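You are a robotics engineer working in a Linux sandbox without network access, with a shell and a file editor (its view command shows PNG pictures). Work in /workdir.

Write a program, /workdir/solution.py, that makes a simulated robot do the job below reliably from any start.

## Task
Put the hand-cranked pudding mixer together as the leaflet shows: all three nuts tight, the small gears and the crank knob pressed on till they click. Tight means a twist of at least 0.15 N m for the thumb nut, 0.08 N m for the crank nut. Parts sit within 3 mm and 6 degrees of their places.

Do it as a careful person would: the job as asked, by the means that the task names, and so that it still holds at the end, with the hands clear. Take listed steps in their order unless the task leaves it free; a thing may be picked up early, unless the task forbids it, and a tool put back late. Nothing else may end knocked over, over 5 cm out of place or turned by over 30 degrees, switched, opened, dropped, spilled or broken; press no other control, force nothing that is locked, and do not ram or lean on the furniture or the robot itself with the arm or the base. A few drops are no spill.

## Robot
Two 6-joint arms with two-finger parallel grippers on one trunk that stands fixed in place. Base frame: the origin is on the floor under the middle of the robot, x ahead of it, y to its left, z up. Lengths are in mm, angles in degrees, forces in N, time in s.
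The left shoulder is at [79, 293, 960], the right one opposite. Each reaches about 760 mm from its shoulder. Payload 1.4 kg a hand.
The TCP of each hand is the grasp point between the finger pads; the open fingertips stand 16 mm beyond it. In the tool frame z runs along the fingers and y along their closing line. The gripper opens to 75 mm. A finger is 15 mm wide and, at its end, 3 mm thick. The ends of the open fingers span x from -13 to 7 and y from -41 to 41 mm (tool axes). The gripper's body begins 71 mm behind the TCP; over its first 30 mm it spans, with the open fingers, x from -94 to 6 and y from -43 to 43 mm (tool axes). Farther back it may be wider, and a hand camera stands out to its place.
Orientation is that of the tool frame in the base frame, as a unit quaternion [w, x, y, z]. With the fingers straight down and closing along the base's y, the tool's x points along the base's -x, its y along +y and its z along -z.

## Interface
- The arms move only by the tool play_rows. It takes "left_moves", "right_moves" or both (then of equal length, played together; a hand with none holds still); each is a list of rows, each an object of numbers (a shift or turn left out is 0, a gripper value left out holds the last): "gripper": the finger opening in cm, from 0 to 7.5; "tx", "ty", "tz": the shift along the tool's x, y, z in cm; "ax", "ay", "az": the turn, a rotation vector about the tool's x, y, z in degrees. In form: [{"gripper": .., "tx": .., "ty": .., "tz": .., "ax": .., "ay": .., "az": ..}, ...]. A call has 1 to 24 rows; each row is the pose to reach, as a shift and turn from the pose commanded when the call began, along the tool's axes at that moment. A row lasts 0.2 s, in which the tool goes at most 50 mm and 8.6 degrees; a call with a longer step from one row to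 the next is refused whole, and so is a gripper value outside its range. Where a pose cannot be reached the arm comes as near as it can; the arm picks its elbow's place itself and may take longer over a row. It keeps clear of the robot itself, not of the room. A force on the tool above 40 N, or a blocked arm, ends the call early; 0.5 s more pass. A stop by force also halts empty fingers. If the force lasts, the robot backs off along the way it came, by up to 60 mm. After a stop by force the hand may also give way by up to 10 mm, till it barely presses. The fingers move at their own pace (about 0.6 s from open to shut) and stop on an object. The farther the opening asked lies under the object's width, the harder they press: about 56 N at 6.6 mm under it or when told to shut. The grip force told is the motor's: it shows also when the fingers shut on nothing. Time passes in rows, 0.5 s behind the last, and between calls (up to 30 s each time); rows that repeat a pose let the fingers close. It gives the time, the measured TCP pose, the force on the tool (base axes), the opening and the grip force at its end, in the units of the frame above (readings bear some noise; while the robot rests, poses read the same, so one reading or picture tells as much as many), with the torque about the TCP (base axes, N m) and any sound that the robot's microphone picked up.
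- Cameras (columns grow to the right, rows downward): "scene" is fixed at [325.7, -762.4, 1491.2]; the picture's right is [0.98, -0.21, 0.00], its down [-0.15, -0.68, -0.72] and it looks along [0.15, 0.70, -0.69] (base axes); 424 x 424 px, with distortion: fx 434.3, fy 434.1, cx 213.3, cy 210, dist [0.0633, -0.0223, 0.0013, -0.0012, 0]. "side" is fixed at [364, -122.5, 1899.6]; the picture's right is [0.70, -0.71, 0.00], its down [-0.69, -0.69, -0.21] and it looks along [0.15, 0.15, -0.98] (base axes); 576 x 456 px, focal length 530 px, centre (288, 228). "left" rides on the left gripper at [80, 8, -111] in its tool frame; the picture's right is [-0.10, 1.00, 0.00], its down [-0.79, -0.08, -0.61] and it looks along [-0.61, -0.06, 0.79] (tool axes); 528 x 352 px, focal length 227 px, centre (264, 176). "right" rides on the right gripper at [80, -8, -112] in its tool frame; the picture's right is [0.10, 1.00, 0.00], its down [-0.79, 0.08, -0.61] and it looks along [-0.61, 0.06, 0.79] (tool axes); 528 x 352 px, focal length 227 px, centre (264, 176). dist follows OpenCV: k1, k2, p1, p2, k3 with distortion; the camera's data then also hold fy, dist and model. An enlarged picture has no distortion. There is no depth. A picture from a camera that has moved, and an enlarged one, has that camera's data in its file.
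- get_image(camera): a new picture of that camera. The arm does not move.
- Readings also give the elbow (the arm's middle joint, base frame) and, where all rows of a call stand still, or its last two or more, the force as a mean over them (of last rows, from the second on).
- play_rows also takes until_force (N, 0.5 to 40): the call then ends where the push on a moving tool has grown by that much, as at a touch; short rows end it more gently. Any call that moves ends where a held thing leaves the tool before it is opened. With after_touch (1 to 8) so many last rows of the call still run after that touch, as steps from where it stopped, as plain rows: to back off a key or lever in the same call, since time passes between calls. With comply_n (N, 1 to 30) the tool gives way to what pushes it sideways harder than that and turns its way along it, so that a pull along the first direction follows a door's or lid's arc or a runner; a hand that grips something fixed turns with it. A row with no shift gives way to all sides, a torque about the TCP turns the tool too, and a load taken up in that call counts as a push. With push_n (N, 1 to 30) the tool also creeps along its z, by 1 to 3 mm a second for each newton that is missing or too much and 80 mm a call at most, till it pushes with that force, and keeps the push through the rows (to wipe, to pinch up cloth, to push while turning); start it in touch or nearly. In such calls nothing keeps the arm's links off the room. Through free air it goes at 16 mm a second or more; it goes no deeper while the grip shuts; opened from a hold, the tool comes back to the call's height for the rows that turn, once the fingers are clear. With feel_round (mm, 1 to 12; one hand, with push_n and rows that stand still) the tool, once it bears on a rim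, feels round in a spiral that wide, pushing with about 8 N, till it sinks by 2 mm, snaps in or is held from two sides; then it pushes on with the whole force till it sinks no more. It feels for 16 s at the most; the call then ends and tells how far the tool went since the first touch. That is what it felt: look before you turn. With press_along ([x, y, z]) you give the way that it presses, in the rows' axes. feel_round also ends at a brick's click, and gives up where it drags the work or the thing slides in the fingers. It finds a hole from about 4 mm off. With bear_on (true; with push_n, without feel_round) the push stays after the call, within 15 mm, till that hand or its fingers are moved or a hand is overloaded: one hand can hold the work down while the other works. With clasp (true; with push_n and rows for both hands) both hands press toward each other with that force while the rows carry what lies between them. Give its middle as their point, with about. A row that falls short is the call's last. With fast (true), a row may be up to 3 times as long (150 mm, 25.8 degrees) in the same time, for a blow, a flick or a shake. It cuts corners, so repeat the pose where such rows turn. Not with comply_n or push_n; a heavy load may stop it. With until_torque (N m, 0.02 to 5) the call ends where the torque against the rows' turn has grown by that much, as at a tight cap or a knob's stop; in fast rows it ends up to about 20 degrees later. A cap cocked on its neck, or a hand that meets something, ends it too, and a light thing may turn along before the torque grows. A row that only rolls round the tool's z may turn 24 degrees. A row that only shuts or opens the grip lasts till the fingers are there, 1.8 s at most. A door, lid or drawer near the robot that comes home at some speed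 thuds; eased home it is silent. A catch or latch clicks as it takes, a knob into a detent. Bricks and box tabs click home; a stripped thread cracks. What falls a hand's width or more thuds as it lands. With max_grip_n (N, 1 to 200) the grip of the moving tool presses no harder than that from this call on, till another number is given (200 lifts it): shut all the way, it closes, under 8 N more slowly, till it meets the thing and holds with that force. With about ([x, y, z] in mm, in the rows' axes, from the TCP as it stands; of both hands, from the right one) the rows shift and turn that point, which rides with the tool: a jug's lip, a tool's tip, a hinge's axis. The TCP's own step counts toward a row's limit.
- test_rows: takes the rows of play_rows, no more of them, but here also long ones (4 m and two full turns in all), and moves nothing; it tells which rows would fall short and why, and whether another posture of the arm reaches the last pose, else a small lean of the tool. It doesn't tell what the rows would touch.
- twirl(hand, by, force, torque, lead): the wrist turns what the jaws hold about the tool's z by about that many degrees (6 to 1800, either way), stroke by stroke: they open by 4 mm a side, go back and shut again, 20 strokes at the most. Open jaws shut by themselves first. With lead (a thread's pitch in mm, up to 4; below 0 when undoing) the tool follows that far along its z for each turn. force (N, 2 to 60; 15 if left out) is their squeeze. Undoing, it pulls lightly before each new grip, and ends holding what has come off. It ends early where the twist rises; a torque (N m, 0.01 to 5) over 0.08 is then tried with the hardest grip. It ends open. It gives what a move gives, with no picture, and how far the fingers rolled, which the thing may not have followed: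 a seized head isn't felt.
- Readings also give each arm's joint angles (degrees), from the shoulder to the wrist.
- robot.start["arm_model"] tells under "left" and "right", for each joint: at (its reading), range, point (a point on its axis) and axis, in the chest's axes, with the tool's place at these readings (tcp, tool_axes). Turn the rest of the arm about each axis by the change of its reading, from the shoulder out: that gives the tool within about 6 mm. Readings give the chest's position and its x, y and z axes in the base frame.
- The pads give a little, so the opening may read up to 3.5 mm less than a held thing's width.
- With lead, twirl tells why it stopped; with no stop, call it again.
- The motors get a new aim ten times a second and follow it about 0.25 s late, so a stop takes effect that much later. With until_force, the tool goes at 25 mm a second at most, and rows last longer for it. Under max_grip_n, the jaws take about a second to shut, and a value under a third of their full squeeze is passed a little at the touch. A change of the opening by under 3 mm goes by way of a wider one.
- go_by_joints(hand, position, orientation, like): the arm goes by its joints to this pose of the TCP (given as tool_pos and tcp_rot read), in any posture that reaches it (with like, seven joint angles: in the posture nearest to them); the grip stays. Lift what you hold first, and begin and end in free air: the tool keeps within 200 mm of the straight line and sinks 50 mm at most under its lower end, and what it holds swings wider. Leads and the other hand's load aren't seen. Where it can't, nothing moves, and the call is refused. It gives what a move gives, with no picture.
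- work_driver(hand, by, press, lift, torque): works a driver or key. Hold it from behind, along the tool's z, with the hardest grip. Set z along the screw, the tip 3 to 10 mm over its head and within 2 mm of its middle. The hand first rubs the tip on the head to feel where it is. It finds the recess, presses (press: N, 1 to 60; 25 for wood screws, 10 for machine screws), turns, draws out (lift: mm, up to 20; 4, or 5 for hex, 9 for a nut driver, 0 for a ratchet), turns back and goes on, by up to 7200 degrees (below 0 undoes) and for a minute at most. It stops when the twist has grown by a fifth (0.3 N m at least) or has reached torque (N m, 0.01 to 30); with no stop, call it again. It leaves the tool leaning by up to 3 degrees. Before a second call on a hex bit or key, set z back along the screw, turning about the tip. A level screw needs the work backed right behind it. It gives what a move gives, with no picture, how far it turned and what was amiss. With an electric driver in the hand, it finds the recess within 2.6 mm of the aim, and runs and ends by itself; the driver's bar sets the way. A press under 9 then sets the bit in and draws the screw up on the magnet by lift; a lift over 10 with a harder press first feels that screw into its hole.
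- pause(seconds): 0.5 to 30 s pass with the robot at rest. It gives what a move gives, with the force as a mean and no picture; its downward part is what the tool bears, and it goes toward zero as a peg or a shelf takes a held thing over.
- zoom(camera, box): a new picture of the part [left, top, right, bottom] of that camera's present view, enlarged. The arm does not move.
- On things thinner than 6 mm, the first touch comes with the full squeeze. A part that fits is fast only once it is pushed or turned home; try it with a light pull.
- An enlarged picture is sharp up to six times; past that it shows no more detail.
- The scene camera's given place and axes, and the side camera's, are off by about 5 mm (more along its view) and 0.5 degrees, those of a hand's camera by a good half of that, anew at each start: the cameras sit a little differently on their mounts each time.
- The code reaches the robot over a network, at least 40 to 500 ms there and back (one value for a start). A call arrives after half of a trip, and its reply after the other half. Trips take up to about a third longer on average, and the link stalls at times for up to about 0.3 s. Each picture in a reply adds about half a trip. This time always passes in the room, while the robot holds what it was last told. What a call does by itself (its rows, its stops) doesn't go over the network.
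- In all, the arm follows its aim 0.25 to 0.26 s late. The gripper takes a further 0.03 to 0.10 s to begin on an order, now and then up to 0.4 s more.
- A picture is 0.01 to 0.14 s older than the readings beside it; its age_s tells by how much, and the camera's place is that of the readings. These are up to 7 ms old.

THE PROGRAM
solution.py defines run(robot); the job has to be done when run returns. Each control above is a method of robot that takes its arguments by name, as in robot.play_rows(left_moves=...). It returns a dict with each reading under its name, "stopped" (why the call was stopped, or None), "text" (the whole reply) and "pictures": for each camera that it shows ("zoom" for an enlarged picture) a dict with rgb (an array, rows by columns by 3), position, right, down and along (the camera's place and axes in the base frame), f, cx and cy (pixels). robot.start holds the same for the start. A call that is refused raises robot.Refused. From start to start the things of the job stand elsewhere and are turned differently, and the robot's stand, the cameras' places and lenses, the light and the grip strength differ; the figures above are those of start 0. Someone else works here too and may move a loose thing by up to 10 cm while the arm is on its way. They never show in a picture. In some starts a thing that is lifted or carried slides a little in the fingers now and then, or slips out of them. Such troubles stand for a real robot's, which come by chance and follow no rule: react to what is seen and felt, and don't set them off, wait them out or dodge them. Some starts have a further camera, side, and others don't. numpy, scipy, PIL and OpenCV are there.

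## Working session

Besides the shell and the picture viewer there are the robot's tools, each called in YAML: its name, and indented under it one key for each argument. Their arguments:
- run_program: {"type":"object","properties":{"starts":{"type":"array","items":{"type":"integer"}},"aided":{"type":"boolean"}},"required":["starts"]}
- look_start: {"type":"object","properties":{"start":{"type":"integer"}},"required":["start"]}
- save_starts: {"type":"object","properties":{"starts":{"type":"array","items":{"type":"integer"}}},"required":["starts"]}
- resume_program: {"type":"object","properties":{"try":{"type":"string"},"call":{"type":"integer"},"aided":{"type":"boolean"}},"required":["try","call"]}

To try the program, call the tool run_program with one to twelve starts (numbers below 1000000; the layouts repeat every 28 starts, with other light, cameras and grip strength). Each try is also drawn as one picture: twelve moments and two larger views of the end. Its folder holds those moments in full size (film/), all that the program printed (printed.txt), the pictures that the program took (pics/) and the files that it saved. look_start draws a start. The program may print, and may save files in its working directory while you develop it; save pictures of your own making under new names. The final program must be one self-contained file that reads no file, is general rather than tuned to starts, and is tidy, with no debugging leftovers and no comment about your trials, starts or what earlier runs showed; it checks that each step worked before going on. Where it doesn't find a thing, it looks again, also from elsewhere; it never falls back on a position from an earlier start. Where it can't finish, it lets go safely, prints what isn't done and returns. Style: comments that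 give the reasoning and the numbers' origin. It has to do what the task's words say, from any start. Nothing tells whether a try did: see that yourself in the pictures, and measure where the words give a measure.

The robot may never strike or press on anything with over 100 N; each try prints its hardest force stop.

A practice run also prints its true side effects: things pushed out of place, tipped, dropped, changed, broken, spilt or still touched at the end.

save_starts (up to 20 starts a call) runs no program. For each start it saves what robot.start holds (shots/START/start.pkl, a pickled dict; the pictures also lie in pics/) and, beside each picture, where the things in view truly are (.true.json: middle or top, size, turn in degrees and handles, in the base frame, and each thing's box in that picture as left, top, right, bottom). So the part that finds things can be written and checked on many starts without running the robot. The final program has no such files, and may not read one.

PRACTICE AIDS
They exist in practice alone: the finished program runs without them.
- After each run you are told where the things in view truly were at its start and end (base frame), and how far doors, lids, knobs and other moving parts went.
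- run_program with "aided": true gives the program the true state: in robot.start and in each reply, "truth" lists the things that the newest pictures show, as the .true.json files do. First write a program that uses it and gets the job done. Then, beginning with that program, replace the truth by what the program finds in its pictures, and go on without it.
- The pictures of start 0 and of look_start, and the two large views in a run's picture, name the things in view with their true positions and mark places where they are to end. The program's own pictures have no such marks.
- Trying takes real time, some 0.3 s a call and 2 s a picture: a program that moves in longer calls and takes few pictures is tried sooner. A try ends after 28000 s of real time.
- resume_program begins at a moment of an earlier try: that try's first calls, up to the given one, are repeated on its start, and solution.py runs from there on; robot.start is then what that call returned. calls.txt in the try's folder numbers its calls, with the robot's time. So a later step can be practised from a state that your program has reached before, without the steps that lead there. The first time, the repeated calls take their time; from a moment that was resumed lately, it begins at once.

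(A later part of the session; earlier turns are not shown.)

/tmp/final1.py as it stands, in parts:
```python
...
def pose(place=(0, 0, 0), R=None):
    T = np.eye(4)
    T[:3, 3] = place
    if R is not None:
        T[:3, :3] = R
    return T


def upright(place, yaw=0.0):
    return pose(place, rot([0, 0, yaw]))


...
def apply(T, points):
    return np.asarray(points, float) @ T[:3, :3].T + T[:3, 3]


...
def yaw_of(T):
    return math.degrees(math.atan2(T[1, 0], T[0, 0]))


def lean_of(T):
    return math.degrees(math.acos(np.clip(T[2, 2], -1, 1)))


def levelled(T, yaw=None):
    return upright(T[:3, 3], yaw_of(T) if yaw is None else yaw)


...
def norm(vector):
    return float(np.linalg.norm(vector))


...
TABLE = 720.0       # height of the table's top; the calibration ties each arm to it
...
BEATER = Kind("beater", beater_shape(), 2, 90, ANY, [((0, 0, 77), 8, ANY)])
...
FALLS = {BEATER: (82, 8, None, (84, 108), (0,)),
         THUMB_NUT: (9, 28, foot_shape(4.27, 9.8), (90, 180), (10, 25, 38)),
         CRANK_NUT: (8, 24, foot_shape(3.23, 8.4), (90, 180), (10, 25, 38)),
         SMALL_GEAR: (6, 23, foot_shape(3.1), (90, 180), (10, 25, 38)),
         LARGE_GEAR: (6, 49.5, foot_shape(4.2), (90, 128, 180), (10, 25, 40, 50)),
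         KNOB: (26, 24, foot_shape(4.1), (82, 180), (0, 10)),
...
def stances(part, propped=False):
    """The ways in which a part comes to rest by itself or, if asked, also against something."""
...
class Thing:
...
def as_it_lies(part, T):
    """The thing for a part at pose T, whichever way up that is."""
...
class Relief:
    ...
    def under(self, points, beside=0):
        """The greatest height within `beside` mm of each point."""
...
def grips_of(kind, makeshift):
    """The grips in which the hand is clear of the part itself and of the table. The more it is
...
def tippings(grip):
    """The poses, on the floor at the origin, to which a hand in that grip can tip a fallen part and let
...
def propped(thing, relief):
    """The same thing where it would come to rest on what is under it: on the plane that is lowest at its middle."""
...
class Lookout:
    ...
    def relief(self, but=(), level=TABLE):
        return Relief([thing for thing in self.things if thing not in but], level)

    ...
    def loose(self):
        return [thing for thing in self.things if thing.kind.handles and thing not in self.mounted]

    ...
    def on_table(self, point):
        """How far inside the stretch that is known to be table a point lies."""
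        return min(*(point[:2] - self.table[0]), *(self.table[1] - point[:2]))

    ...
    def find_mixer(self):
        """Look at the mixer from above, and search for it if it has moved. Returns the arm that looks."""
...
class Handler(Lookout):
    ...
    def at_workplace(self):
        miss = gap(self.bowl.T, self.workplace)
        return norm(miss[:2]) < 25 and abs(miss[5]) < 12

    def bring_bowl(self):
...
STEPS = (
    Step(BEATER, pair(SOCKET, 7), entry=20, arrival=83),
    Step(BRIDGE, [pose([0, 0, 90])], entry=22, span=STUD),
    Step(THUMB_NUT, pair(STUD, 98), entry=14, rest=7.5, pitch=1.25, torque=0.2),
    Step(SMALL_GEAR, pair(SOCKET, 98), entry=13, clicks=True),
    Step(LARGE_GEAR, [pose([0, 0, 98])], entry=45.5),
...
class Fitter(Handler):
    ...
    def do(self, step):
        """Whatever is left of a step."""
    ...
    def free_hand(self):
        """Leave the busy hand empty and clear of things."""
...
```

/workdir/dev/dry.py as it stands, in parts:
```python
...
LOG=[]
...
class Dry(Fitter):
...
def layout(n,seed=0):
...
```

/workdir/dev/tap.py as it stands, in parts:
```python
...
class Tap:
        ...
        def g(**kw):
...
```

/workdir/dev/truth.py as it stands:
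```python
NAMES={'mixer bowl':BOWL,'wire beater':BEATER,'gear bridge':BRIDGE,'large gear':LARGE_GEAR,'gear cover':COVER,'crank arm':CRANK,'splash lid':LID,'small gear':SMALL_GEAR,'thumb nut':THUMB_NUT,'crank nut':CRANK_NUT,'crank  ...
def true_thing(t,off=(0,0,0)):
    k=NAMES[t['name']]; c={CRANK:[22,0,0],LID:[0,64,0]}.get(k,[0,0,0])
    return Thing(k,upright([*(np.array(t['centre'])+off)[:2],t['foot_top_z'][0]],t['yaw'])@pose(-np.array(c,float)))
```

View /tmp/a.png

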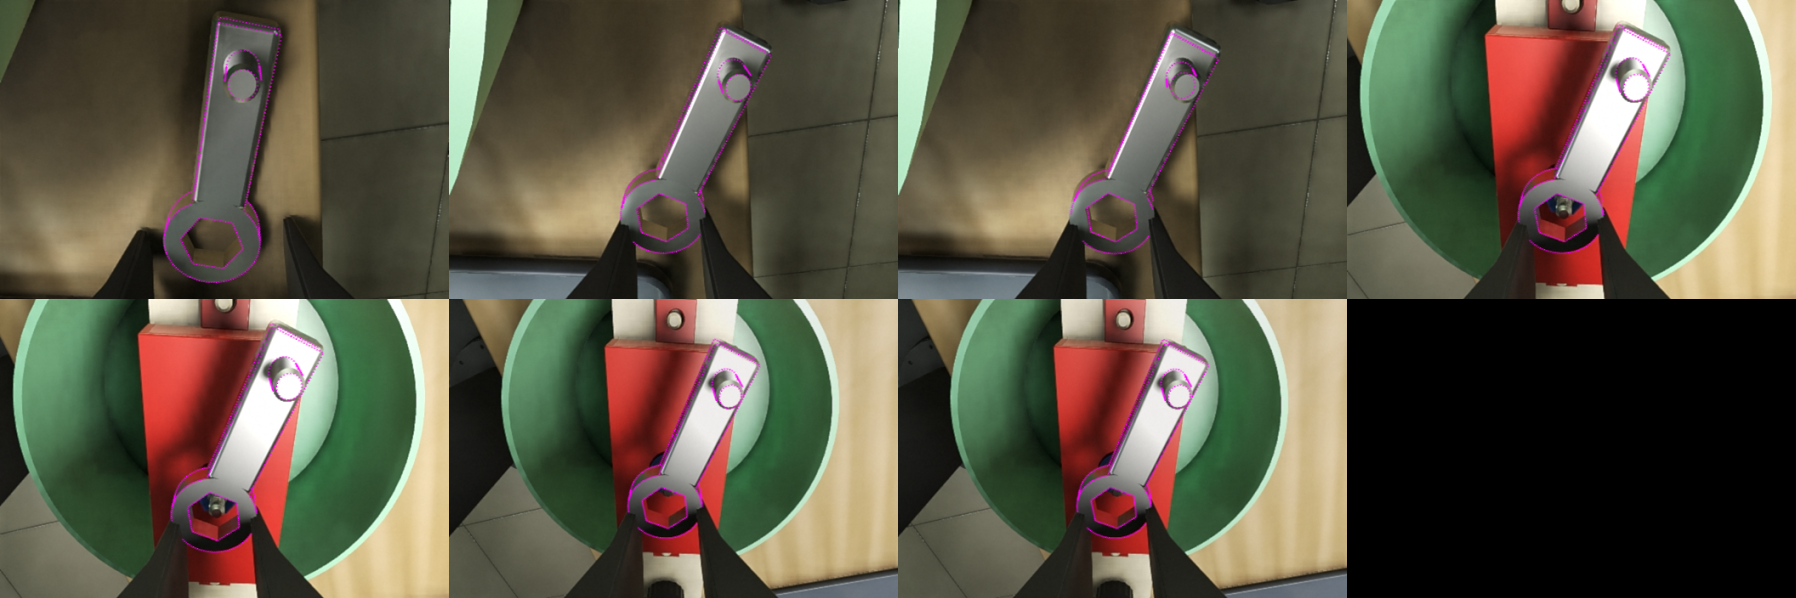

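```bash
cd /workdir; cp -r src /tmp/src_bak10; cat > dev/dry3.py <<'E'
"""dry3.py first last n [kind]: drop parts at random and see whether the planning gets them up again"""
_n=__name__; __name__='x'
exec(open('/workdir/dev/dry.py').read())
__name__=_n
def debug(*a):
    if a and a[0] in('FETCH','ASIDE','WORKPLACE','WIND','TROUBLE','STAND','SHOVE'): LOG.append(' '.join(map(str,a)))
def rest(L,part,T):
    """where a part let go at T comes to rest"""
    lean=lean_of(T); leans=(0,)+FALLS[part][3] if part in FALLS else (0,)
    lean=0 if lean<55 else min(leans[1:],key=lambda l:abs(l-lean))
    th=as_it_lies(part,T); m=apply(T,[0,0,part.height/2])
    k=part if not lean else min((s for s in stances(part) if s.lean==lean),key=lambda s:norm(s.stance[2,:3]-T[2,:3]))
    R=T[:3,:3]@k.stance[:3,:3].T; p=np.array([*m[:2],0]); p[2]=L.relief().under(p)
    return Thing(k,upright(p,yaw_of(pose(R=R)))@pose(-k.middle))
def examine(s,part,point,turns=()):
    th=s._last; s.things.append(rest(s,part,th.T@th.kind.stance)); return True
_lose=Dry.lose
def lose(s,th): s._last=th; _lose(s,th)
Dry.examine=examine; Dry.lose=lose
def save(L): return [(t,t.kind,t.shape,t.T.copy(),t.tight) for t in L.things],list(L.mounted),L.workplace,[(a.aim,a.read,a.opening) for a in L.arms],L.busy,list(L.tried)
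def back(L,s):
    L.things=[t[0] for t in s[0]]
    for t,k,sh,T,ti in s[0]: t.kind,t.shape,t.T,t.tight,t.moved=k,sh,T.copy(),ti,False
    L.mounted,L.workplace,L.busy,L.tried=list(s[1]),s[2],s[4],list(s[5]); L.hemmed_in=[];L.staying=[];L.reserved=[];L.lost=set();L.failed=[];L.must_search=False
    for a,(aim,read,o) in zip(L.arms,s[3]): a.aim,a.read,a.opening,a.held=aim,read,o,None
def fall(L,th,rng):
    part=th.kind; L.things.remove(th); rel=L.relief(); a=th.T[:3,3]; b=L.bowl.T[:3,3]
    for _ in range(2000):
        ks=stances(part); k=ks[rng.integers(1,len(ks))] if len(ks)>1 and (part is BEATER or rng.random()<.6) else part
        p=a+(b-a)*rng.uniform(0,.7)+rng.normal(0,35,3); p[2]=TABLE
        t=Thing(k,upright(p,rng.uniform(0,360))@pose(-k.middle)); pts=apply(t.T,k.points)
        if L.on_table(p)>15 and (rel.under(pts)-pts[:,2]).max()<13 and norm((p-b)[:2])>78+k.extent*.6:
            t=propped(t,rel); t.T=t.T if lean_of(t.T)>2.5 else levelled(t.T)
            L.things.append(t); return t
def attempt(L,job):
    for k in range(6):
        try:
            if k:
                L.free_hand(); L.find_mixer()
                if L.workplace is not None and not L.at_workplace(): L.workplace=None
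            job(); return k
        except Trouble as e: LOG.append('TROUBLE '+str(e)+' in '+'/'.join(f.name for f in traceback.extract_tb(e.__traceback__)[2:]))
    return -1
if __name__=='__main__':
  for n in range(int(sys.argv[1]),int(sys.argv[2])+1):
    L=layout(n); L.bring_bowl()
    for si,step in enumerate(STEPS):
        s=save(L)
        for j in range(int(sys.argv[3]) if len(sys.argv)<5 or step.kind.name.startswith(sys.argv[4]) else 0):
            rng=np.random.default_rng([n,si,j]); LOG.clear(); t0=time.time()
            c=[t for t in L.loose() if t.kind is step.kind]; t=fall(L,c[rng.integers(len(c))],rng)
            if t:
                desc=f'{t.kind.name} lean {t.kind.lean} prop {round(lean_of(t.T))} at {apply(t.T,t.kind.middle).round()} yaw {round(yaw_of(t.T))}'
                r=attempt(L,lambda:L.do(step))
                print(n,si,j,'FAIL' if r<0 else 'ok',r,desc,'moves',sum(l.startswith(('ASIDE','STAND','SHOVE')) for l in LOG),round(time.time()-t0),'s',flush=True)
                if r<0 or os.environ.get('V'):
                    for l in LOG[:8]: print('     ',l)
            back(L,s)
        if len(sys.argv)>4 and step.kind.name.startswith(sys.argv[4]): break
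        if attempt(L,lambda:L.do(step))<0: print(n,si,'BASE FAIL',LOG[-1]); break
E
(OMP_NUM_THREADS=1 timeout 280 python3 dev/dry3.py 20 27 5 beater > /tmp/d0.txt 2>&1 &
OMP_NUM_THREADS=1 timeout 280 python3 dev/dry3.py 0 9 5 beater > /tmp/d1.txt 2>&1; wait); cat /tmp/d0.txt /tmp/d1.txt | cut -c1-190
```

```text
20 0 0 ok 0 beater lean 108 prop 0 at [503. -23. 732.] yaw -162 moves 1 5 s
20 0 1 FAIL -1 beater lean 108 prop 0 at [508.  -8. 732.] yaw -39 moves 0 1 s
      TROUBLE no hand can take the beater in do/stand_all_up/stand_up/ways_to_take
      TROUBLE no hand can take the beater in do/stand_all_up/stand_up/ways_to_take
      TROUBLE no hand can take the beater in do/stand_all_up/stand_up/ways_to_take
      TROUBLE no hand can take the beater in do/stand_all_up/stand_up/ways_to_take
      TROUBLE no hand can take the beater in do/stand_all_up/stand_up/ways_to_take
      TROUBLE no hand can take the beater in do/stand_all_up/stand_up/ways_to_take
20 0 2 ok 0 beater lean 84 prop 24 at [302. 270. 729.] yaw 65 moves 1 4 s
20 0 3 ok 0 beater lean 108 prop 0 at [508.  -3. 732.] yaw -103 moves 1 4 s
20 0 4 FAIL -1 beater lean 108 prop 0 at [536. -34. 732.] yaw -57 moves 0 1 s
      TROUBLE no hand can take the beater in do/stand_all_up/stand_up/ways_to_take
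      TROUBLE no hand can take the beater in do/stand_all_up/stand_up/ways_to_take
      TROUBLE no hand can take the beater in do/stand_all_up/stand_up/ways_to_take
      TROUBLE no hand can take the beater in do/stand_all_up/stand_up/ways_to_take
      TROUBLE no hand can take the beater in do/stand_all_up/stand_up/ways_to_take
      TROUBLE no hand can take the beater in do/stand_all_up/stand_up/ways_to_take
21 0 0 ok 3 beater lean 84 prop 24 at [459. -21. 729.] yaw 114 moves 5 21 s
21 0 1 ok 1 beater lean 84 prop 4 at [415. -38. 732.] yaw 114 moves 2 9 s
21 0 2 ok 2 beater lean 84 prop 23 at [469. -33. 729.] yaw 70 moves 3 12 s
21 0 3 ok 0 beater lean 84 prop 24 at [460. -82. 729.] yaw -156 moves 2 6 s
21 0 4 ok 0 beater lean 84 prop 22 at [428. -70. 729.] yaw 178 moves 2 6 s
22 0 0 ok 0 beater lean 108 prop 0 at [ 573. -233.  732.] yaw -106 moves 1 4 s
22 0 1 ok 0 beater lean 108 prop 0 at [ 554. -346.  732.] yaw -151 moves 1 5 s
22 0 2 ok 0 beater lean 108 prop 0 at [ 391. -167.  732.] yaw 86 moves 2 8 s
22 0 3 ok 0 beater lean 108 prop 0 at [ 382. -178.  732.] yaw 91 moves 2 9 s
22 0 4 ok 1 beater lean 84 prop 19 at [477. -80. 729.] yaw 178 moves 2 8 s
23 0 0 ok 2 beater lean 108 prop 0 at [512. -43. 728.] yaw 97 moves 2 11 s
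23 0 1 FAIL -1 beater lean 108 prop 0 at [ 564. -213.  732.] yaw 43 moves 0 1 s
      TROUBLE no hand can take the beater in do/stand_all_up/stand_up/ways_to_take
      TROUBLE no hand can take the beater in do/stand_all_up/stand_up/ways_to_take
      TROUBLE no hand can take the beater in do/stand_all_up/stand_up/ways_to_take
      TROUBLE no hand can take the beater in do/stand_all_up/stand_up/ways_to_take
      TROUBLE no hand can take the beater in do/stand_all_up/stand_up/ways_to_take
      TROUBLE no hand can take the beater in do/stand_all_up/stand_up/ways_to_take
23 0 2 ok 0 beater lean 108 prop 0 at [ 531. -305.  732.] yaw 73 moves 3 9 s
23 0 3 ok 0 beater lean 108 prop 0 at [ 535. -341.  732.] yaw 119 moves 1 4 s
23 0 4 ok 0 beater lean 108 prop 0 at [ 524. -207.  732.] yaw 173 moves 1 3 s
24 0 0 ok 0 beater lean 108 prop 0 at [ 324. -177.  728.] yaw -34 moves 2 10 s
24 0 1 ok 1 beater lean 84 prop 22 at [ 332. -150.  729.] yaw 98 moves 2 10 s
24 0 2 ok 3 beater lean 84 prop 24 at [ 504. -228.  729.] yaw 154 moves 1 14 s
24 0 3 ok 0 beater lean 108 prop 0 at [ 455. -442.  728.] yaw -121 moves 1 4 s
24 0 4 ok 0 beater lean 84 prop 31 at [ 365. -256.  728.] yaw -45 moves 2 10 s
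25 0 0 ok 0 beater lean 84 prop 23 at [ 319. -335.  729.] yaw 70 moves 2 7 s
25 0 1 ok 0 beater lean 108 prop 0 at [ 310. -178.  728.] yaw 91 moves 2 9 s
25 0 2 FAIL -1 beater lean 84 prop 22 at [315. -91. 729.] yaw -171 moves 0 1 s
      TROUBLE no hand can take the beater in do/stand_all_up/stand_up/ways_to_take
      TROUBLE no hand can take the beater in do/stand_all_up/stand_up/ways_to_take
      TROUBLE no hand can take the beater in do/stand_all_up/stand_up/ways_to_take
      TROUBLE no hand can take the beater in do/stand_all_up/stand_up/ways_to_take
      TROUBLE no hand can take the beater in do/stand_all_up/stand_up/ways_to_take
      TROUBLE no hand can take the beater in do/stand_all_up/stand_up/ways_to_take
25 0 3 ok 0 beater lean 84 prop 22 at [ 333. -130.  729.] yaw -71 moves 2 7 s
25 0 4 FAIL -1 beater lean 84 prop 26 at [ 331. -117.  729.] yaw 147 moves 0 1 s
      TROUBLE no hand can take the beater in do/stand_all_up/stand_up/ways_to_take
      TROUBLE no hand can take the beater in do/stand_all_up/stand_up/ways_to_take
      TROUBLE no hand can take the beater in do/stand_all_up/stand_up/ways_to_take
      TROUBLE no hand can take the beater in do/stand_all_up/stand_up/ways_to_take
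      TROUBLE no hand can take the beater in do/stand_all_up/stand_up/ways_to_take
      TROUBLE no hand can take the beater in do/stand_all_up/stand_up/ways_to_take
26 0 0 ok 0 beater lean 84 prop 23 at [602. -24. 729.] yaw -163 moves 2 9 s
26 0 1 FAIL -1 beater lean 84 prop 26 at [525.  -4. 729.] yaw 33 moves 0 1 s
0 0 0 FAIL -1 beater lean 108 prop 0 at [488. -42. 728.] yaw -31 moves 0 1 s
      TROUBLE no hand can take the beater in do/stand_all_up/stand_up/ways_to_take
      TROUBLE no hand can take the beater in do/stand_all_up/stand_up/ways_to_take
      TROUBLE no hand can take the beater in do/stand_all_up/stand_up/ways_to_take
      TROUBLE no hand can take the beater in do/stand_all_up/stand_up/ways_to_take
      TROUBLE no hand can take the beater in do/stand_all_up/stand_up/ways_to_take
      TROUBLE no hand can take the beater in do/stand_all_up/stand_up/ways_to_take
0 0 1 FAIL -1 beater lean 84 prop 24 at [450. -37. 729.] yaw 66 moves 0 11 s
      TROUBLE no hand can take the beater in do/stand_all_up/stand_up/ways_to_take
      WORKPLACE 22.0 [496. 169. 721.] [496. 169. 721.] -107 []
      TROUBLE no hand can take the beater in do/stand_all_up/stand_up/ways_to_take
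      WORKPLACE 22.0 [496. 169. 722.] [496. 169. 722.] -107 []
      TROUBLE no hand can take the beater in do/stand_all_up/stand_up/ways_to_take
      WORKPLACE 22.0 [496. 169. 723.] [496. 169. 723.] -107 []
      TROUBLE no hand can take the beater in do/stand_all_up/stand_up/ways_to_take
      WORKPLACE 22.0 [496. 169. 724.] [496. 169. 724.] -107 []
0 0 2 FAIL -1 beater lean 108 prop 0 at [570. -82. 728.] yaw 75 moves 0 1 s
      TROUBLE no hand can take the beater in do/stand_all_up/stand_up/ways_to_take
      TROUBLE no hand can take the beater in do/stand_all_up/stand_up/ways_to_take
      TROUBLE no hand can take the beater in do/stand_all_up/stand_up/ways_to_take
      TROUBLE no hand can take the beater in do/stand_all_up/stand_up/ways_to_take
      TROUBLE no hand can take the beater in do/stand_all_up/stand_up/ways_to_take
      TROUBLE no hand can take the beater in do/stand_all_up/stand_up/ways_to_take
0 0 3 ok 0 beater lean 108 prop 0 at [450. -56. 728.] yaw -63 moves 2 6 s
0 0 4 FAIL -1 beater lean 108 prop 6 at [667. -43. 728.] yaw 73 moves 0 1 s
      TROUBLE no hand can take the beater in do/stand_all_up/stand_up/ways_to_take
      TROUBLE no hand can take the beater in do/stand_all_up/stand_up/ways_to_take
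      TROUBLE no hand can take the beater in do/stand_all_up/stand_up/ways_to_take
      TROUBLE no hand can take the beater in do/stand_all_up/stand_up/ways_to_take
      TROUBLE no hand can take the beater in do/stand_all_up/stand_up/ways_to_take
      TROUBLE no hand can take the beater in do/stand_all_up/stand_up/ways_to_take
1 0 0 ok 2 beater lean 108 prop 0 at [497. -81. 728.] yaw 152 moves 3 12 s
1 0 1 ok 0 beater lean 108 prop 0 at [ 528. -277.  728.] yaw -142 moves 1 3 s
1 0 2 FAIL -1 beater lean 108 prop 0 at [ 523. -227.  728.] yaw 32 moves 0 1 s
      TROUBLE no hand can take the beater in do/stand_all_up/stand_up/ways_to_take
      TROUBLE no hand can take the beater in do/stand_all_up/stand_up/ways_to_take
      TROUBLE no hand can take the beater in do/stand_all_up/stand_up/ways_to_take
      TROUBLE no hand can take the beater in do/stand_all_up/stand_up/ways_to_take
      TROUBLE no hand can take the beater in do/stand_all_up/stand_up/ways_to_take
      TROUBLE no hand can take the beater in do/stand_all_up/stand_up/ways_to_take
1 0 3 ok 0 beater lean 108 prop 0 at [ 452. -122.  728.] yaw 17 moves 2 11 s
1 0 4 FAIL -1 beater lean 84 prop 22 at [ 589. -172.  729.] yaw -85 moves 0 1 s
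      TROUBLE no hand can take the beater in do/stand_all_up/stand_up/ways_to_take
      TROUBLE no hand can take the beater in do/stand_all_up/stand_up/ways_to_take
      TROUBLE no hand can take the beater in do/stand_all_up/stand_up/ways_to_take
      TROUBLE no hand can take the beater in do/stand_all_up/stand_up/ways_to_take
      TROUBLE no hand can take the beater in do/stand_all_up/stand_up/ways_to_take
      TROUBLE no hand can take the beater in do/stand_all_up/stand_up/ways_to_take
2 0 0 ok 0 beater lean 108 prop 0 at [ 358. -294.  732.] yaw -54 moves 1 3 s
2 0 1 FAIL -1 beater lean 108 prop 0 at [593. -19. 729.] yaw -80 moves 0 1 s
      TROUBLE no hand can take the beater in do/stand_all_up/stand_up/ways_to_take
      TROUBLE no hand can take the beater in do/stand_all_up/stand_up/ways_to_take
      TROUBLE no hand can take the beater in do/stand_all_up/stand_up/ways_to_take
      TROUBLE no hand can take the beater in do/stand_all_up/stand_up/ways_to_take
      TROUBLE no hand can take the beater in do/stand_all_up/stand_up/ways_to_take
      TROUBLE no hand can take the beater in do/stand_all_up/stand_up/ways_to_take
2 0 2 ok 0 beater lean 108 prop 0 at [ 417. -122.  732.] yaw -168 moves 1 4 s
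2 0 3 FAIL -1 beater lean 84 prop 30 at [601.   5. 728.] yaw 134 moves 0 1 s
      TROUBLE no hand can take the beater in do/stand_all_up/stand_up/ways_to_take
      TROUBLE no hand can take the beater in do/stand_all_up/stand_up/ways_to_take
      TROUBLE no hand can take the beater in do/stand_all_up/stand_up/ways_to_take
      TROUBLE no hand can take the beater in do/stand_all_up/stand_up/ways_to_take
      TROUBLE no hand can take the beater in do/stand_all_up/stand_up/ways_to_take
      TROUBLE no hand can take the beater in do/stand_all_up/stand_up/ways_to_take
2 0 4 ok 1 beater lean 108 prop 0 at [569.  20. 728.] yaw -141 moves 2 7 s
3 0 0 ok 0 beater lean 108 prop 0 at [ 555. -146.  732.] yaw -174 moves 1 4 s
3 0 1 ok 0 beater lean 108 prop 0 at [ 333. -149.  732.] yaw 138 moves 2 11 s
3 0 2 ok 0 beater lean 108 prop 0 at [ 548. -277.  732.] yaw 107 moves 1 4 s
3 0 3 ok 0 beater lean 108 prop 0 at [ 369. -146.  732.] yaw -26 moves 2 10 s
3 0 4 ok 0 beater lean 108 prop 0 at [ 531. -221.  732.] yaw -66 moves 2 10 s
4 0 0 FAIL -1 beater lean 108 prop 0 at [ 373. -343.  728.] yaw 172 moves 0 2 s
      TROUBLE no hand can take the beater in do/stand_all_up/stand_up/ways_to_take
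      TROUBLE no hand can take the beater in do/stand_all_up/stand_up/ways_to_take
      TROUBLE no hand can take the beater in do/stand_all_up/stand_up/ways_to_take
      TROUBLE no hand can take the beater in do/stand_all_up/stand_up/ways_to_take
      TROUBLE no hand can take the beater in do/stand_all_up/stand_up/ways_to_take
      TROUBLE no hand can take the beater in do/stand_all_up/stand_up/ways_to_take
4 0 1 ok 0 beater lean 84 prop 22 at [ 377. -332.  729.] yaw -12 moves 2 11 s
4 0 2 ok 0 beater lean 84 prop 26 at [ 350. -443.  729.] yaw -123 moves 2 9 s
4 0 3 ok 0 beater lean 108 prop 0 at [ 336. -455.  728.] yaw 115 moves 1 3 s
4 0 4 ok 0 beater lean 108 prop 0 at [ 455. -341.  728.] yaw 13 moves 2 8 s
5 0 0 ok 0 beater lean 108 prop 3 at [ 490. -282.  730.] yaw 157 moves 1 4 s
5 0 1 ok 0 beater lean 108 prop 0 at [ 538. -169.  732.] yaw -59 moves 2 8 s
5 0 2 FAIL -1 beater lean 108 prop 0 at [557. -89. 732.] yaw 42 moves 0 1 s
      TROUBLE no hand can take the beater in do/stand_all_up/stand_up/ways_to_take
      TROUBLE no hand can take the beater in do/stand_all_up/stand_up/ways_to_take
      TROUBLE no hand can take the beater in do/stand_all_up/stand_up/ways_to_take
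      TROUBLE no hand can take the beater in do/stand_all_up/stand_up/ways_to_take
      TROUBLE no hand can take the beater in do/stand_all_up/stand_up/ways_to_take
      TROUBLE no hand can take the beater in do/stand_all_up/stand_up/ways_to_take
5 0 3 ok 0 beater lean 84 prop 4 at [ 552. -238.  732.] yaw 88 moves 1 5 s
5 0 4 FAIL -1 beater lean 108 prop 0 at [553.  -5. 732.] yaw 36 moves 0 1 s
      TROUBLE no hand can take the beater in do/stand_all_up/stand_up/ways_to_take
      TROUBLE no hand can take the beater in do/stand_all_up/stand_up/ways_to_take
      TROUBLE no hand can take the beater in do/stand_all_up/stand_up/ways_to_take
      TROUBLE no hand can take the beater in do/stand_all_up/stand_up/ways_to_take
      TROUBLE no hand can take the beater in do/stand_all_up/stand_up/ways_to_take
      TROUBLE no hand can take the beater in do/stand_all_up/stand_up/ways_to_take
6 0 0 ok 0 beater lean 108 prop 0 at [ 443. -105.  728.] yaw -8 moves 3 13 s
6 0 1 FAIL -1 beater lean 84 prop 22 at [ 736. -184.  729.] yaw -13 moves 0 2 s
      TROUBLE no hand can take the beater in do/stand_all_up/stand_up/ways_to_take
      TROUBLE no hand can take the beater in do/stand_all_up/stand_up/ways_to_take
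      TROUBLE no hand can take the beater in do/stand_all_up/stand_up/ways_to_take
      TROUBLE no hand can take the beater in do/stand_all_up/stand_up/ways_to_take
      TROUBLE no hand can take the beater in do/stand_all_up/stand_up/ways_to_take
      TROUBLE no hand can take the beater in do/stand_all_up/stand_up/ways_to_take
6 0 2 ok 0 beater lean 84 prop 22 at [ 699. -185.  729.] yaw -180 moves 1 6 s
6 0 3 FAIL -1 beater lean 84 prop 30 at [579. -63. 728.] yaw -133 moves 0 1 s
      TROUBLE no hand can take the beater in do/stand_all_up/stand_up/ways_to_take
      TROUBLE no hand can take the beater in do/stand_all_up/stand_up/ways_to_take
      TROUBLE no hand can take the beater in do/stand_all_up/stand_up/ways_to_take
      TROUBLE no hand can take the beater in do/stand_all_up/stand_up/ways_to_take
      TROUBLE no hand can take the beater in do/stand_all_up/stand_up/ways_to_take
      TROUBLE no hand can take the beater in do/stand_all_up/stand_up/ways_to_take
6 0 4 ok 0 beater lean 108 prop 0 at [ 483. -122.  728.] yaw -154 moves 2 8 s
7 0 0 ok 0 beater lean 84 prop 22 at [ 358. -113.  729.] yaw -2 moves 2 11 s
7 0 1 FAIL -1 beater lean 108 prop 0 at [ 360. -170.  728.] yaw 176 moves 0 2 s
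      TROUBLE no hand can take the beater in do/stand_all_up/stand_up/ways_to_take
      TROUBLE no hand can take the beater in do/stand_all_up/stand_up/ways_to_take
      TROUBLE no hand can take the beater in do/stand_all_up/stand_up/ways_to_take
      TROUBLE no hand can take the beater in do/stand_all_up/stand_up/ways_to_take
      TROUBLE no hand can take the beater in do/stand_all_up/stand_up/ways_to_take
      TROUBLE no hand can take the beater in do/stand_all_up/stand_up/ways_to_take
7 0 2 ok 1 beater lean 84 prop 23 at [370. -28. 729.] yaw 105 moves 5 21 s
7 0 3 FAIL -1 beater lean 84 prop 27 at [371. 324. 729.] yaw -146 moves 0 2 s
```

```bash
cd /workdir; (OMP_NUM_THREADS=1 timeout 420 python3 dev/dry3.py 20 27 2 > /tmp/d0.txt 2>&1 &
OMP_NUM_THREADS=1 timeout 420 python3 dev/dry3.py 0 9 2 > /tmp/d1.txt 2>&1; wait); cat > dev/sum3.sh <<'E'
cat /tmp/d0.txt /tmp/d1.txt | grep -E "^[0-9]+ [0-9]+ [0-9]+ " | sed -E 's/^[0-9]+ [0-9]+ [0-9]+ (\w+) \S+ (.*) lean ([0-9]+).*/\2 \3 \1/' | sort | uniq -c
cat /tmp/d0.txt /tmp/d1.txt | grep -A${1:-2} -E "FAIL|Error" | grep -v "^--" | cut -c1-170
E
bash dev/sum3.sh
```

```text
      4 beater 108 FAIL
      8 beater 108 ok
      1 beater 84 FAIL
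      3 beater 84 ok
     14 bridge 0 ok
     14 cover 0 ok
      4 crank arm 0 ok
      4 crank arm 108 FAIL
      4 crank arm 167 ok
      2 crank arm 90 FAIL
      6 crank knob 0 ok
      3 crank knob 180 ok
      3 crank knob 82 ok
      4 crank nut 0 ok
      3 crank nut 180 ok
      5 crank nut 90 ok
      9 large gear 0 ok
      2 large gear 128 ok
      2 large gear 180 ok
      1 large gear 90 ok
      6 small gear 0 ok
      5 small gear 180 ok
      3 small gear 90 ok
     12 splash lid 0 ok
      6 thumb nut 0 ok
      2 thumb nut 180 ok
      1 thumb nut 90 FAIL
      5 thumb nut 90 ok
20 0 1 FAIL -1 beater lean 108 prop 0 at [508.  -8. 732.] yaw -39 moves 0 1 s
      TROUBLE no hand can take the beater in do/stand_all_up/stand_up/ways_to_take
      TROUBLE no hand can take the beater in do/stand_all_up/stand_up/ways_to_take
20 6 1 FAIL -1 crank arm lean 90 prop 19 at [ 547. -116.  723.] yaw -59 moves 0 1 s
      TROUBLE no hand can take the crank arm in do/stand_all_up/stand_up/ways_to_take
      TROUBLE no hand can take the crank arm in do/stand_all_up/stand_up/ways_to_take
21 6 1 FAIL -1 crank arm lean 108 prop 8 at [ 614. -150.  727.] yaw -12 moves 0 1 s
      TROUBLE no hand can take the crank arm in do/stand_all_up/stand_up/ways_to_take
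      TROUBLE no hand can take the crank arm in do/stand_all_up/stand_up/ways_to_take
0 0 0 FAIL -1 beater lean 108 prop 0 at [488. -42. 728.] yaw -31 moves 0 1 s
      TROUBLE no hand can take the beater in do/stand_all_up/stand_up/ways_to_take
      TROUBLE no hand can take the beater in do/stand_all_up/stand_up/ways_to_take
0 0 1 FAIL -1 beater lean 84 prop 24 at [450. -37. 729.] yaw 66 moves 0 16 s
      TROUBLE no hand can take the beater in do/stand_all_up/stand_up/ways_to_take
      WORKPLACE 22.0 [496. 169. 721.] [496. 169. 721.] -107 []
0 2 0 FAIL -1 thumb nut lean 90 prop 0 at [644.  32. 720.] yaw 88 moves 0 1 s
      TROUBLE no hand can take the thumb nut in do/stand_all_up/stand_up/ways_to_take
      TROUBLE no hand can take the thumb nut in do/stand_all_up/stand_up/ways_to_take
0 6 0 FAIL -1 crank arm lean 108 prop 0 at [ 484. -131.  720.] yaw -63 moves 0 1 s
      TROUBLE no hand can take the crank arm in do/stand_all_up/stand_up/ways_to_take
      TROUBLE no hand can take the crank arm in do/stand_all_up/stand_up/ways_to_take
1 6 0 FAIL -1 crank arm lean 108 prop 0 at [434. -84. 720.] yaw 91 moves 1 7 s
      TROUBLE no hand can take the crank arm in do/stand_all_up/stand_up/ways_to_take
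      WORKPLACE 2.4 [413.  67. 721.] [413. 112. 721.] 60 ['crank nut']
1 6 1 FAIL -1 crank arm lean 108 prop 0 at [426. -88. 720.] yaw -7 moves 0 1 s
      TROUBLE no hand can take the crank arm in do/stand_all_up/stand_up/ways_to_take
      TROUBLE no hand can take the crank arm in do/stand_all_up/stand_up/ways_to_take
2 0 1 FAIL -1 beater lean 108 prop 0 at [593. -19. 729.] yaw -80 moves 0 1 s
      TROUBLE no hand can take the beater in do/stand_all_up/stand_up/ways_to_take
      TROUBLE no hand can take the beater in do/stand_all_up/stand_up/ways_to_take
4 0 0 FAIL -1 beater lean 108 prop 0 at [ 373. -343.  728.] yaw 172 moves 0 1 s
      TROUBLE no hand can take the beater in do/stand_all_up/stand_up/ways_to_take
      TROUBLE no hand can take the beater in do/stand_all_up/stand_up/ways_to_take
4 6 0 FAIL -1 crank arm lean 90 prop 18 at [ 377. -412.  719.] yaw 168 moves 0 1 s
      TROUBLE no hand can take the crank arm in do/stand_all_up/stand_up/ways_to_take
      TROUBLE no hand can take the crank arm in do/stand_all_up/stand_up/ways_to_take
```

```bash
cd /workdir; cat > /tmp/g1.py <<'E'
exec(open('/workdir/dev/pics.py').read())
for p in FALLS:
    for k in stances(p)[1:]:
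        gs=grips_of(k,False)
        print(p.name,k.lean,'handle',np.round(k.handles[0][0],1),k.handles[0][1],'h',round(k.height),'mid',k.middle.round(),len(gs),[(int(g.hold[1,1]>0),g.tilt,len(tippings(g))) for g in gs if k.lean<180][:40])
E
OMP_NUM_THREADS=1 timeout 100 python3 /tmp/g1.py; grep -h "^TRUE\|^DROP" runs/041_start*/debug.txt | cut -c1-130 | paste - - | cut -c1-200; cat dev/x4.py | head -60
```

```text
beater 84 handle [ 0.   0.  19.8] 8 h 50 mid [-30.   0.   0.] 16 [(1, 0, 0), (1, 10, 0), (1, 20, 0), (1, -10, 1), (1, -20, 1), (1, -30, 1), (1, -35, 1), (1, -40, 1), (1, -45, 1), (0, 30, 1), (0, 38, 1), (0, 45, 1), (0, 50, 1), (0, 53, 1), (0, 56, 1), (0, 60, 1)]
beater 108 handle [0.  0.  4.6] 8 h 54 mid [-29.   0.   0.] 12 [(1, 0, 0), (1, -10, 0), (1, -20, 0), (1, -30, 1), (1, -35, 1), (1, -40, 1), (1, -45, 1), (0, 38, 1), (0, 45, 1), (0, 50, 1), (0, 53, 1), (0, 56, 1)]
thumb nut 90 handle [0.  0.  9.3] 28 h 28 mid [-2.  0.  0.] 30 [(1, 0, 1), (1, 10, 0), (1, 20, 0), (1, 30, 0), (1, 38, 0), (1, 45, 0), (1, 50, 0), (1, 53, 0), (1, 56, 0), (1, -10, 1), (1, -20, 2), (1, -30, 3), (1, -35, 3), (1, -40, 3), (1, -45, 3), (0, 0, 0), (0, 10, 1), (0, 20, 1), (0, 30, 2), (0, 38, 3), (0, 45, 3), (0, 50, 3), (0, 53, 3), (0, 56, 3), (0, -10, 0), (0, -20, 0), (0, -30, 0), (0, -35, 0), (0, -40, 0), (0, -45, 0)]
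thumb nut 180 handle [0.  0.  2.5] 28 h 15 mid [0. 0. 0.] 312 []
crank nut 90 handle [0.  0.  7.3] 24 h 24 mid [-2.  0.  0.] 30 [(1, 0, 1), (1, 10, 0), (1, 20, 0), (1, 30, 0), (1, 38, 0), (1, 45, 0), (1, 50, 0), (1, 53, 0), (1, 56, 0), (1, -10, 1), (1, -20, 2), (1, -30, 3), (1, -35, 3), (1, -40, 3), (1, -45, 3), (0, 0, 0), (0, 10, 1), (0, 20, 1), (0, 30, 2), (0, 38, 3), (0, 45, 3), (0, 50, 3), (0, 53, 3), (0, 56, 3), (0, -10, 0), (0, -20, 0), (0, -30, 0), (0, -35, 0), (0, -40, 0), (0, -45, 0)]
crank nut 180 handle [0.  0.  2.5] 24 h 13 mid [0. 0. 0.] 312 []
small gear 90 handle [0.  0.  8.4] 23 h 27 mid [2. 0. 0.] 30 [(1, 0, 1), (1, 10, 0), (1, 20, 0), (1, 30, 0), (1, 38, 0), (1, 45, 0), (1, 50, 0), (1, 53, 0), (1, 56, 0), (1, -10, 1), (1, -20, 2), (1, -30, 3), (1, -35, 3), (1, -40, 3), (1, -45, 3), (0, 0, 0), (0, 10, 1), (0, 20, 1), (0, 30, 2), (0, 38, 3), (0, 45, 3), (0, 50, 3), (0, 53, 3), (0, 56, 3), (0, -10, 0), (0, -20, 0), (0, -30, 0), (0, -35, 0), (0, -40, 0), (0, -45, 0)]
small gear 180 handle [0. 0. 6.] 23 h 17 mid [0. 0. 0.] 360 []
large gear 90 handle [ 0.   0.  20.4] 49.5 h 49 mid [10.  0.  0.] 32 [(1, 0, 2), (1, 10, 1), (1, 20, 0), (1, 30, 0), (1, 38, 0), (1, 45, 0), (1, 50, 0), (1, 53, 0), (1, 56, 0), (1, 60, 0), (1, -10, 3), (1, -20, 3), (1, -30, 4), (1, -35, 4), (1, -40, 4), (1, -45, 4), (0, 0, 1), (0, 10, 2), (0, 20, 3), (0, 30, 3), (0, 38, 4), (0, 45, 4), (0, 50, 4), (0, 53, 4), (0, 56, 4), (0, 60, 4), (0, -10, 0), (0, -20, 0), (0, -30, 0), (0, -35, 0), (0, -40, 0), (0, -45, 0)]
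large gear 128 handle [ 0.   0.  18.6] 49.5 h 46 mid [3. 0. 0.] 32 [(1, 0, 2), (1, 10, 2), (1, 20, 2), (1, 30, 1), (1, 38, 0), (1, 45, 0), (1, 50, 0), (1, 53, 0), (1, 56, 0), (1, 60, 0), (1, -10, 2), (1, -20, 2), (1, -30, 3), (1, -35, 4), (1, -40, 4), (1, -45, 4), (0, 0, 2), (0, 10, 2), (0, 20, 2), (0, 30, 3), (0, 38, 3), (0, 45, 4), (0, 50, 4), (0, 53, 4), (0, 56, 4), (0, 60, 5), (0, -10, 2), (0, -20, 1), (0, -30, 0), (0, -35, 0), (0, -40, 0), (0, -45, 0)]
large gear 180 handle [ 0.  0. 23.] 49.5 h 34 mid [0. 0. 0.] 384 []
crank knob 82 handle [0.  0.  7.5] 24 h 25 mid [-8.  0.  0.] 30 [(1, 0, 0), (1, 10, 0), (1, 20, 0), (1, 30, 0), (1, 38, 0), (1, 45, 0), (1, 50, 0), (1, 53, 0), (1, 56, 0), (1, -10, 0), (1, -20, 1), (1, -30, 2), (1, -35, 2), (1, -40, 2), (1, -45, 2), (0, 0, 0), (0, 10, 0), (0, 20, 0), (0, 30, 1), (0, 38, 2), (0, 45, 2), (0, 50, 2), (0, 53, 2), (0, 56, 2), (0, -10, 0), (0, -20, 0), (0, -30, 0), (0, -35, 0), (0, -40, 0), (0, -45, 0)]
crank knob 180 handle [0. 0. 5.] 24 h 36 mid [0. 0. 0.] 360 []
crank arm 90 handle [0.  0.  3.5] 8 h 29 mid [ -7. -27.   0.] 12 [(1, 0, 1), (1, 10, 0), (1, -10, 2), (1, -20, 2), (1, -30, 3), (1, -35, 3), (1, -40, 3), (0, 30, 2), (0, 38, 3), (0, 45, 3), (0, 50, 3), (0, 53, 3)]
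crank arm 90 handle [0.  0.  3.5] 8 h 29 mid [-7. 27.  0.] 12 [(1, 0, 1), (1, 10, 0), (1, -10, 2), (1, -20, 2), (1, -30, 3), (1, -35, 3), (1, -40, 3), (0, 30, 2), (0, 38, 3), (0, 45, 3), (0, 50, 3), (0, 53, 3)]
crank arm 108 handle [0.  0.  2.5] 8 h 30 mid [ -7. -27.   0.] 2 [(0, 50, 2), (0, 53, 3)]
crank arm 108 handle [0.  0.  2.5] 8 h 30 mid [-7. 27.  0.] 2 [(0, 50, 2), (0, 53, 3)]
crank arm 167 handle [0.  0.  2.7] 28.4 h 25 mid [22.  0.  0.] 26 [(1, 0, 0), (1, 10, 0), (1, 20, 0), (1, 30, 0), (1, 38, 0), (1, 45, 0), (1, 50, 0), (1, 53, 0), (1, -10, 0), (1, -20, 1), (1, -30, 2), (1, -35, 3), (1, -40, 4), (0, 0, 0), (0, 10, 0), (0, 20, 0), (0, 30, 1), (0, 38, 2), (0, 45, 3), (0, 50, 4), (0, 53, 4), (0, -10, 0), (0, -20, 0), (0, -30, 0), (0, -35, 0), (0, -40, 0)]
DROP beater from [563. -44. 833.] lean 48	TRUE [671.0, -197.0, 776.0] y-117.0 t0; [506.0, -62.0, 743.0] y53.0 t85
DROP thumb nut from [518. -68. 791.] lean 53	DROP crank knob from [497. 255. 740.] lean 0
TRUE [494.0, 251.0, 738.0] y-60.0 t0	DROP crank nut from [545. 362. 785.] lean 40
TRUE [551.0, 362.0, 730.0] y129.0 t0	DROP splash lid from [478. 447. 734.] lean 0
TRUE [539.0, 448.0, 738.0] y-85.0 t0; [637.0, 457.0, 738.0] y-85.0 t0	DROP crank arm from [ 495. -364.  796.] lean 36
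DROP small gear from [ 425. -297.  788.] lean 39	TRUE [407.0, -297.0, 732.0] y-96.0 t0; [413.0, -177.0, 732.0] y-2.0 t0
DROP large gear from [528. 199. 833.] lean 69	TRUE [509.0, 271.0, 741.0] y-10.0 t123
DROP thumb nut from [ 546. -463.  788.] lean 47	TRUE [482.0, -355.0, 731.0] y-95.0 t0; [568.0, -517.0, 727.0] y147.0 t180
DROP splash lid from [457. 362. 737.] lean 0	TRUE [506.0, 361.0, 738.0] y-88.0 t0; [603.0, 364.0, 738.0] y-88.0 t0
DROP beater from [ 507. -446.  740.] lean 1	TRUE [624.0, -183.0, 776.0] y81.0 t0; [522.0, -468.0, 741.0] y67.0 t84
DROP cover from [ 520. -247.  733.] lean 0	TRUE [500.0, -251.0, 735.0] y-90.0 t0
DROP crank arm from [415. -52. 795.] lean 49	TRUE [443.0, -47.0, 740.0] y33.0 t20
DROP crank knob from [394. 226. 778.] lean 42	DROP crank nut from [402. 269. 833.] lean 36
TRUE [504.0, 177.0, 726.0] y-153.0 t180	DROP beater from [ 563. -384.  836.] lean 78
DROP cover from [ 405. -349.  848.] lean 37	TRUE [408.0, -347.0, 741.0] y-125.0 t9
DROP crank knob from [499. 464. 777.] lean 43	TRUE [631.0, 469.0, 738.0] y65.0 t0
DROP beater from [ 470. -379.  777.] lean 23	TRUE [446.0, -408.0, 745.0] y180.0 t84; [767.0, -191.0, 772.0] y80.0 t0
DROP cover from [ 545. -289.  738.] lean 1	TRUE [547.0, -289.0, 735.0] y-107.0 t0
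DROP large gear from [ 473. -142.  795.] lean 62	TRUE [478.0, -172.0, 747.0] y43.0 t16
DROP thumb nut from [ 478. -436.  815.] lean 78	DROP small gear from [531. 232. 820.] lean 68
TRUE [501.0, 227.0, 732.0] y98.0 t180; [638.0, -459.0, 728.0] y-74.0 t0	DROP crank knob from [ 486. -333.  817.] lean 77
TRUE [497.0, -355.0, 735.0] y-21.0 t81	DROP crank knob from [ 506. -167.  773.] lean 52
TRUE [483.0, -181.0, 735.0] y118.0 t81	DROP small gear from [497. 185. 781.] lean 22
TRUE [467.0, 102.0, 728.0] y-10.0 t0; [498.0, -76.0, 728.0] y35.0 t0	DROP beater from [ 457. -352.  746.] lean 1
TRUE [486.0, 67.0, 772.0] y109.0 t0; [462.0, -349.0, 776.0] y-58.0 t0	DROP cover from [ 619. -171.  734.] lean 0
TRUE [623.0, -170.0, 735.0] y-143.0 t0	DROP beater from [ 545. -311.  790.] lean 66
TRUE [486.0, 67.0, 772.0] y109.0 t0; [477.0, -342.0, 743.0] y-88.0 t109	DROP crank nut from [487. 419. 811.] lean 67
DROP beater from [ 276. -176.  733.] lean 0	TRUE [279.0, -175.0, 772.0] y-96.0 t0; [602.0, -286.0, 772.0] y134.0 t0
DROP small gear from [ 529. -210.  746.] lean 1	DROP thumb nut from [ 441. -245.  791.] lean 66
TRUE [452.0, -237.0, 731.0] y86.0 t0; [503.0, -332.0, 727.0] y124.0 t0	DROP cover from [418. -69. 876.] lean 35
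TRUE [425.0, -62.0, 740.0] y-112.0 t4	DROP crank knob from [377. 335. 774.] lean 36
TRUE [413.0, 335.0, 735.0] y-64.0 t81	
def trials(L,arm,seat,step,away):
    for k in range(10):
        try:
            off=L.hook_on(arm,seat,step,k+2)
            debug('RESULT',step.has_started(off),off)
            if k>=9: break
            clear = step.entry + 5 - L.offset(arm.T @ arm.hold, seat)[2]
            arm.play([arm.aim] * 2 + between(arm.aim, shifted(arm.aim, (clear + arm.read[2, 3] - arm.aim[2, 3]) * UP), 4))
        except Trouble as e:
            debug('TROUBLE',e); break
    raise SystemError
def run(robot):
    robot=Tap(robot); L=restore(Fitter,robot,BLOB); L.must_search=False
    try:
        L.insert=lambda *a: trials(L,*a)
        L.persist(STEPS[6])
    except (Trouble,SystemError) as e: debug('END',e)
```

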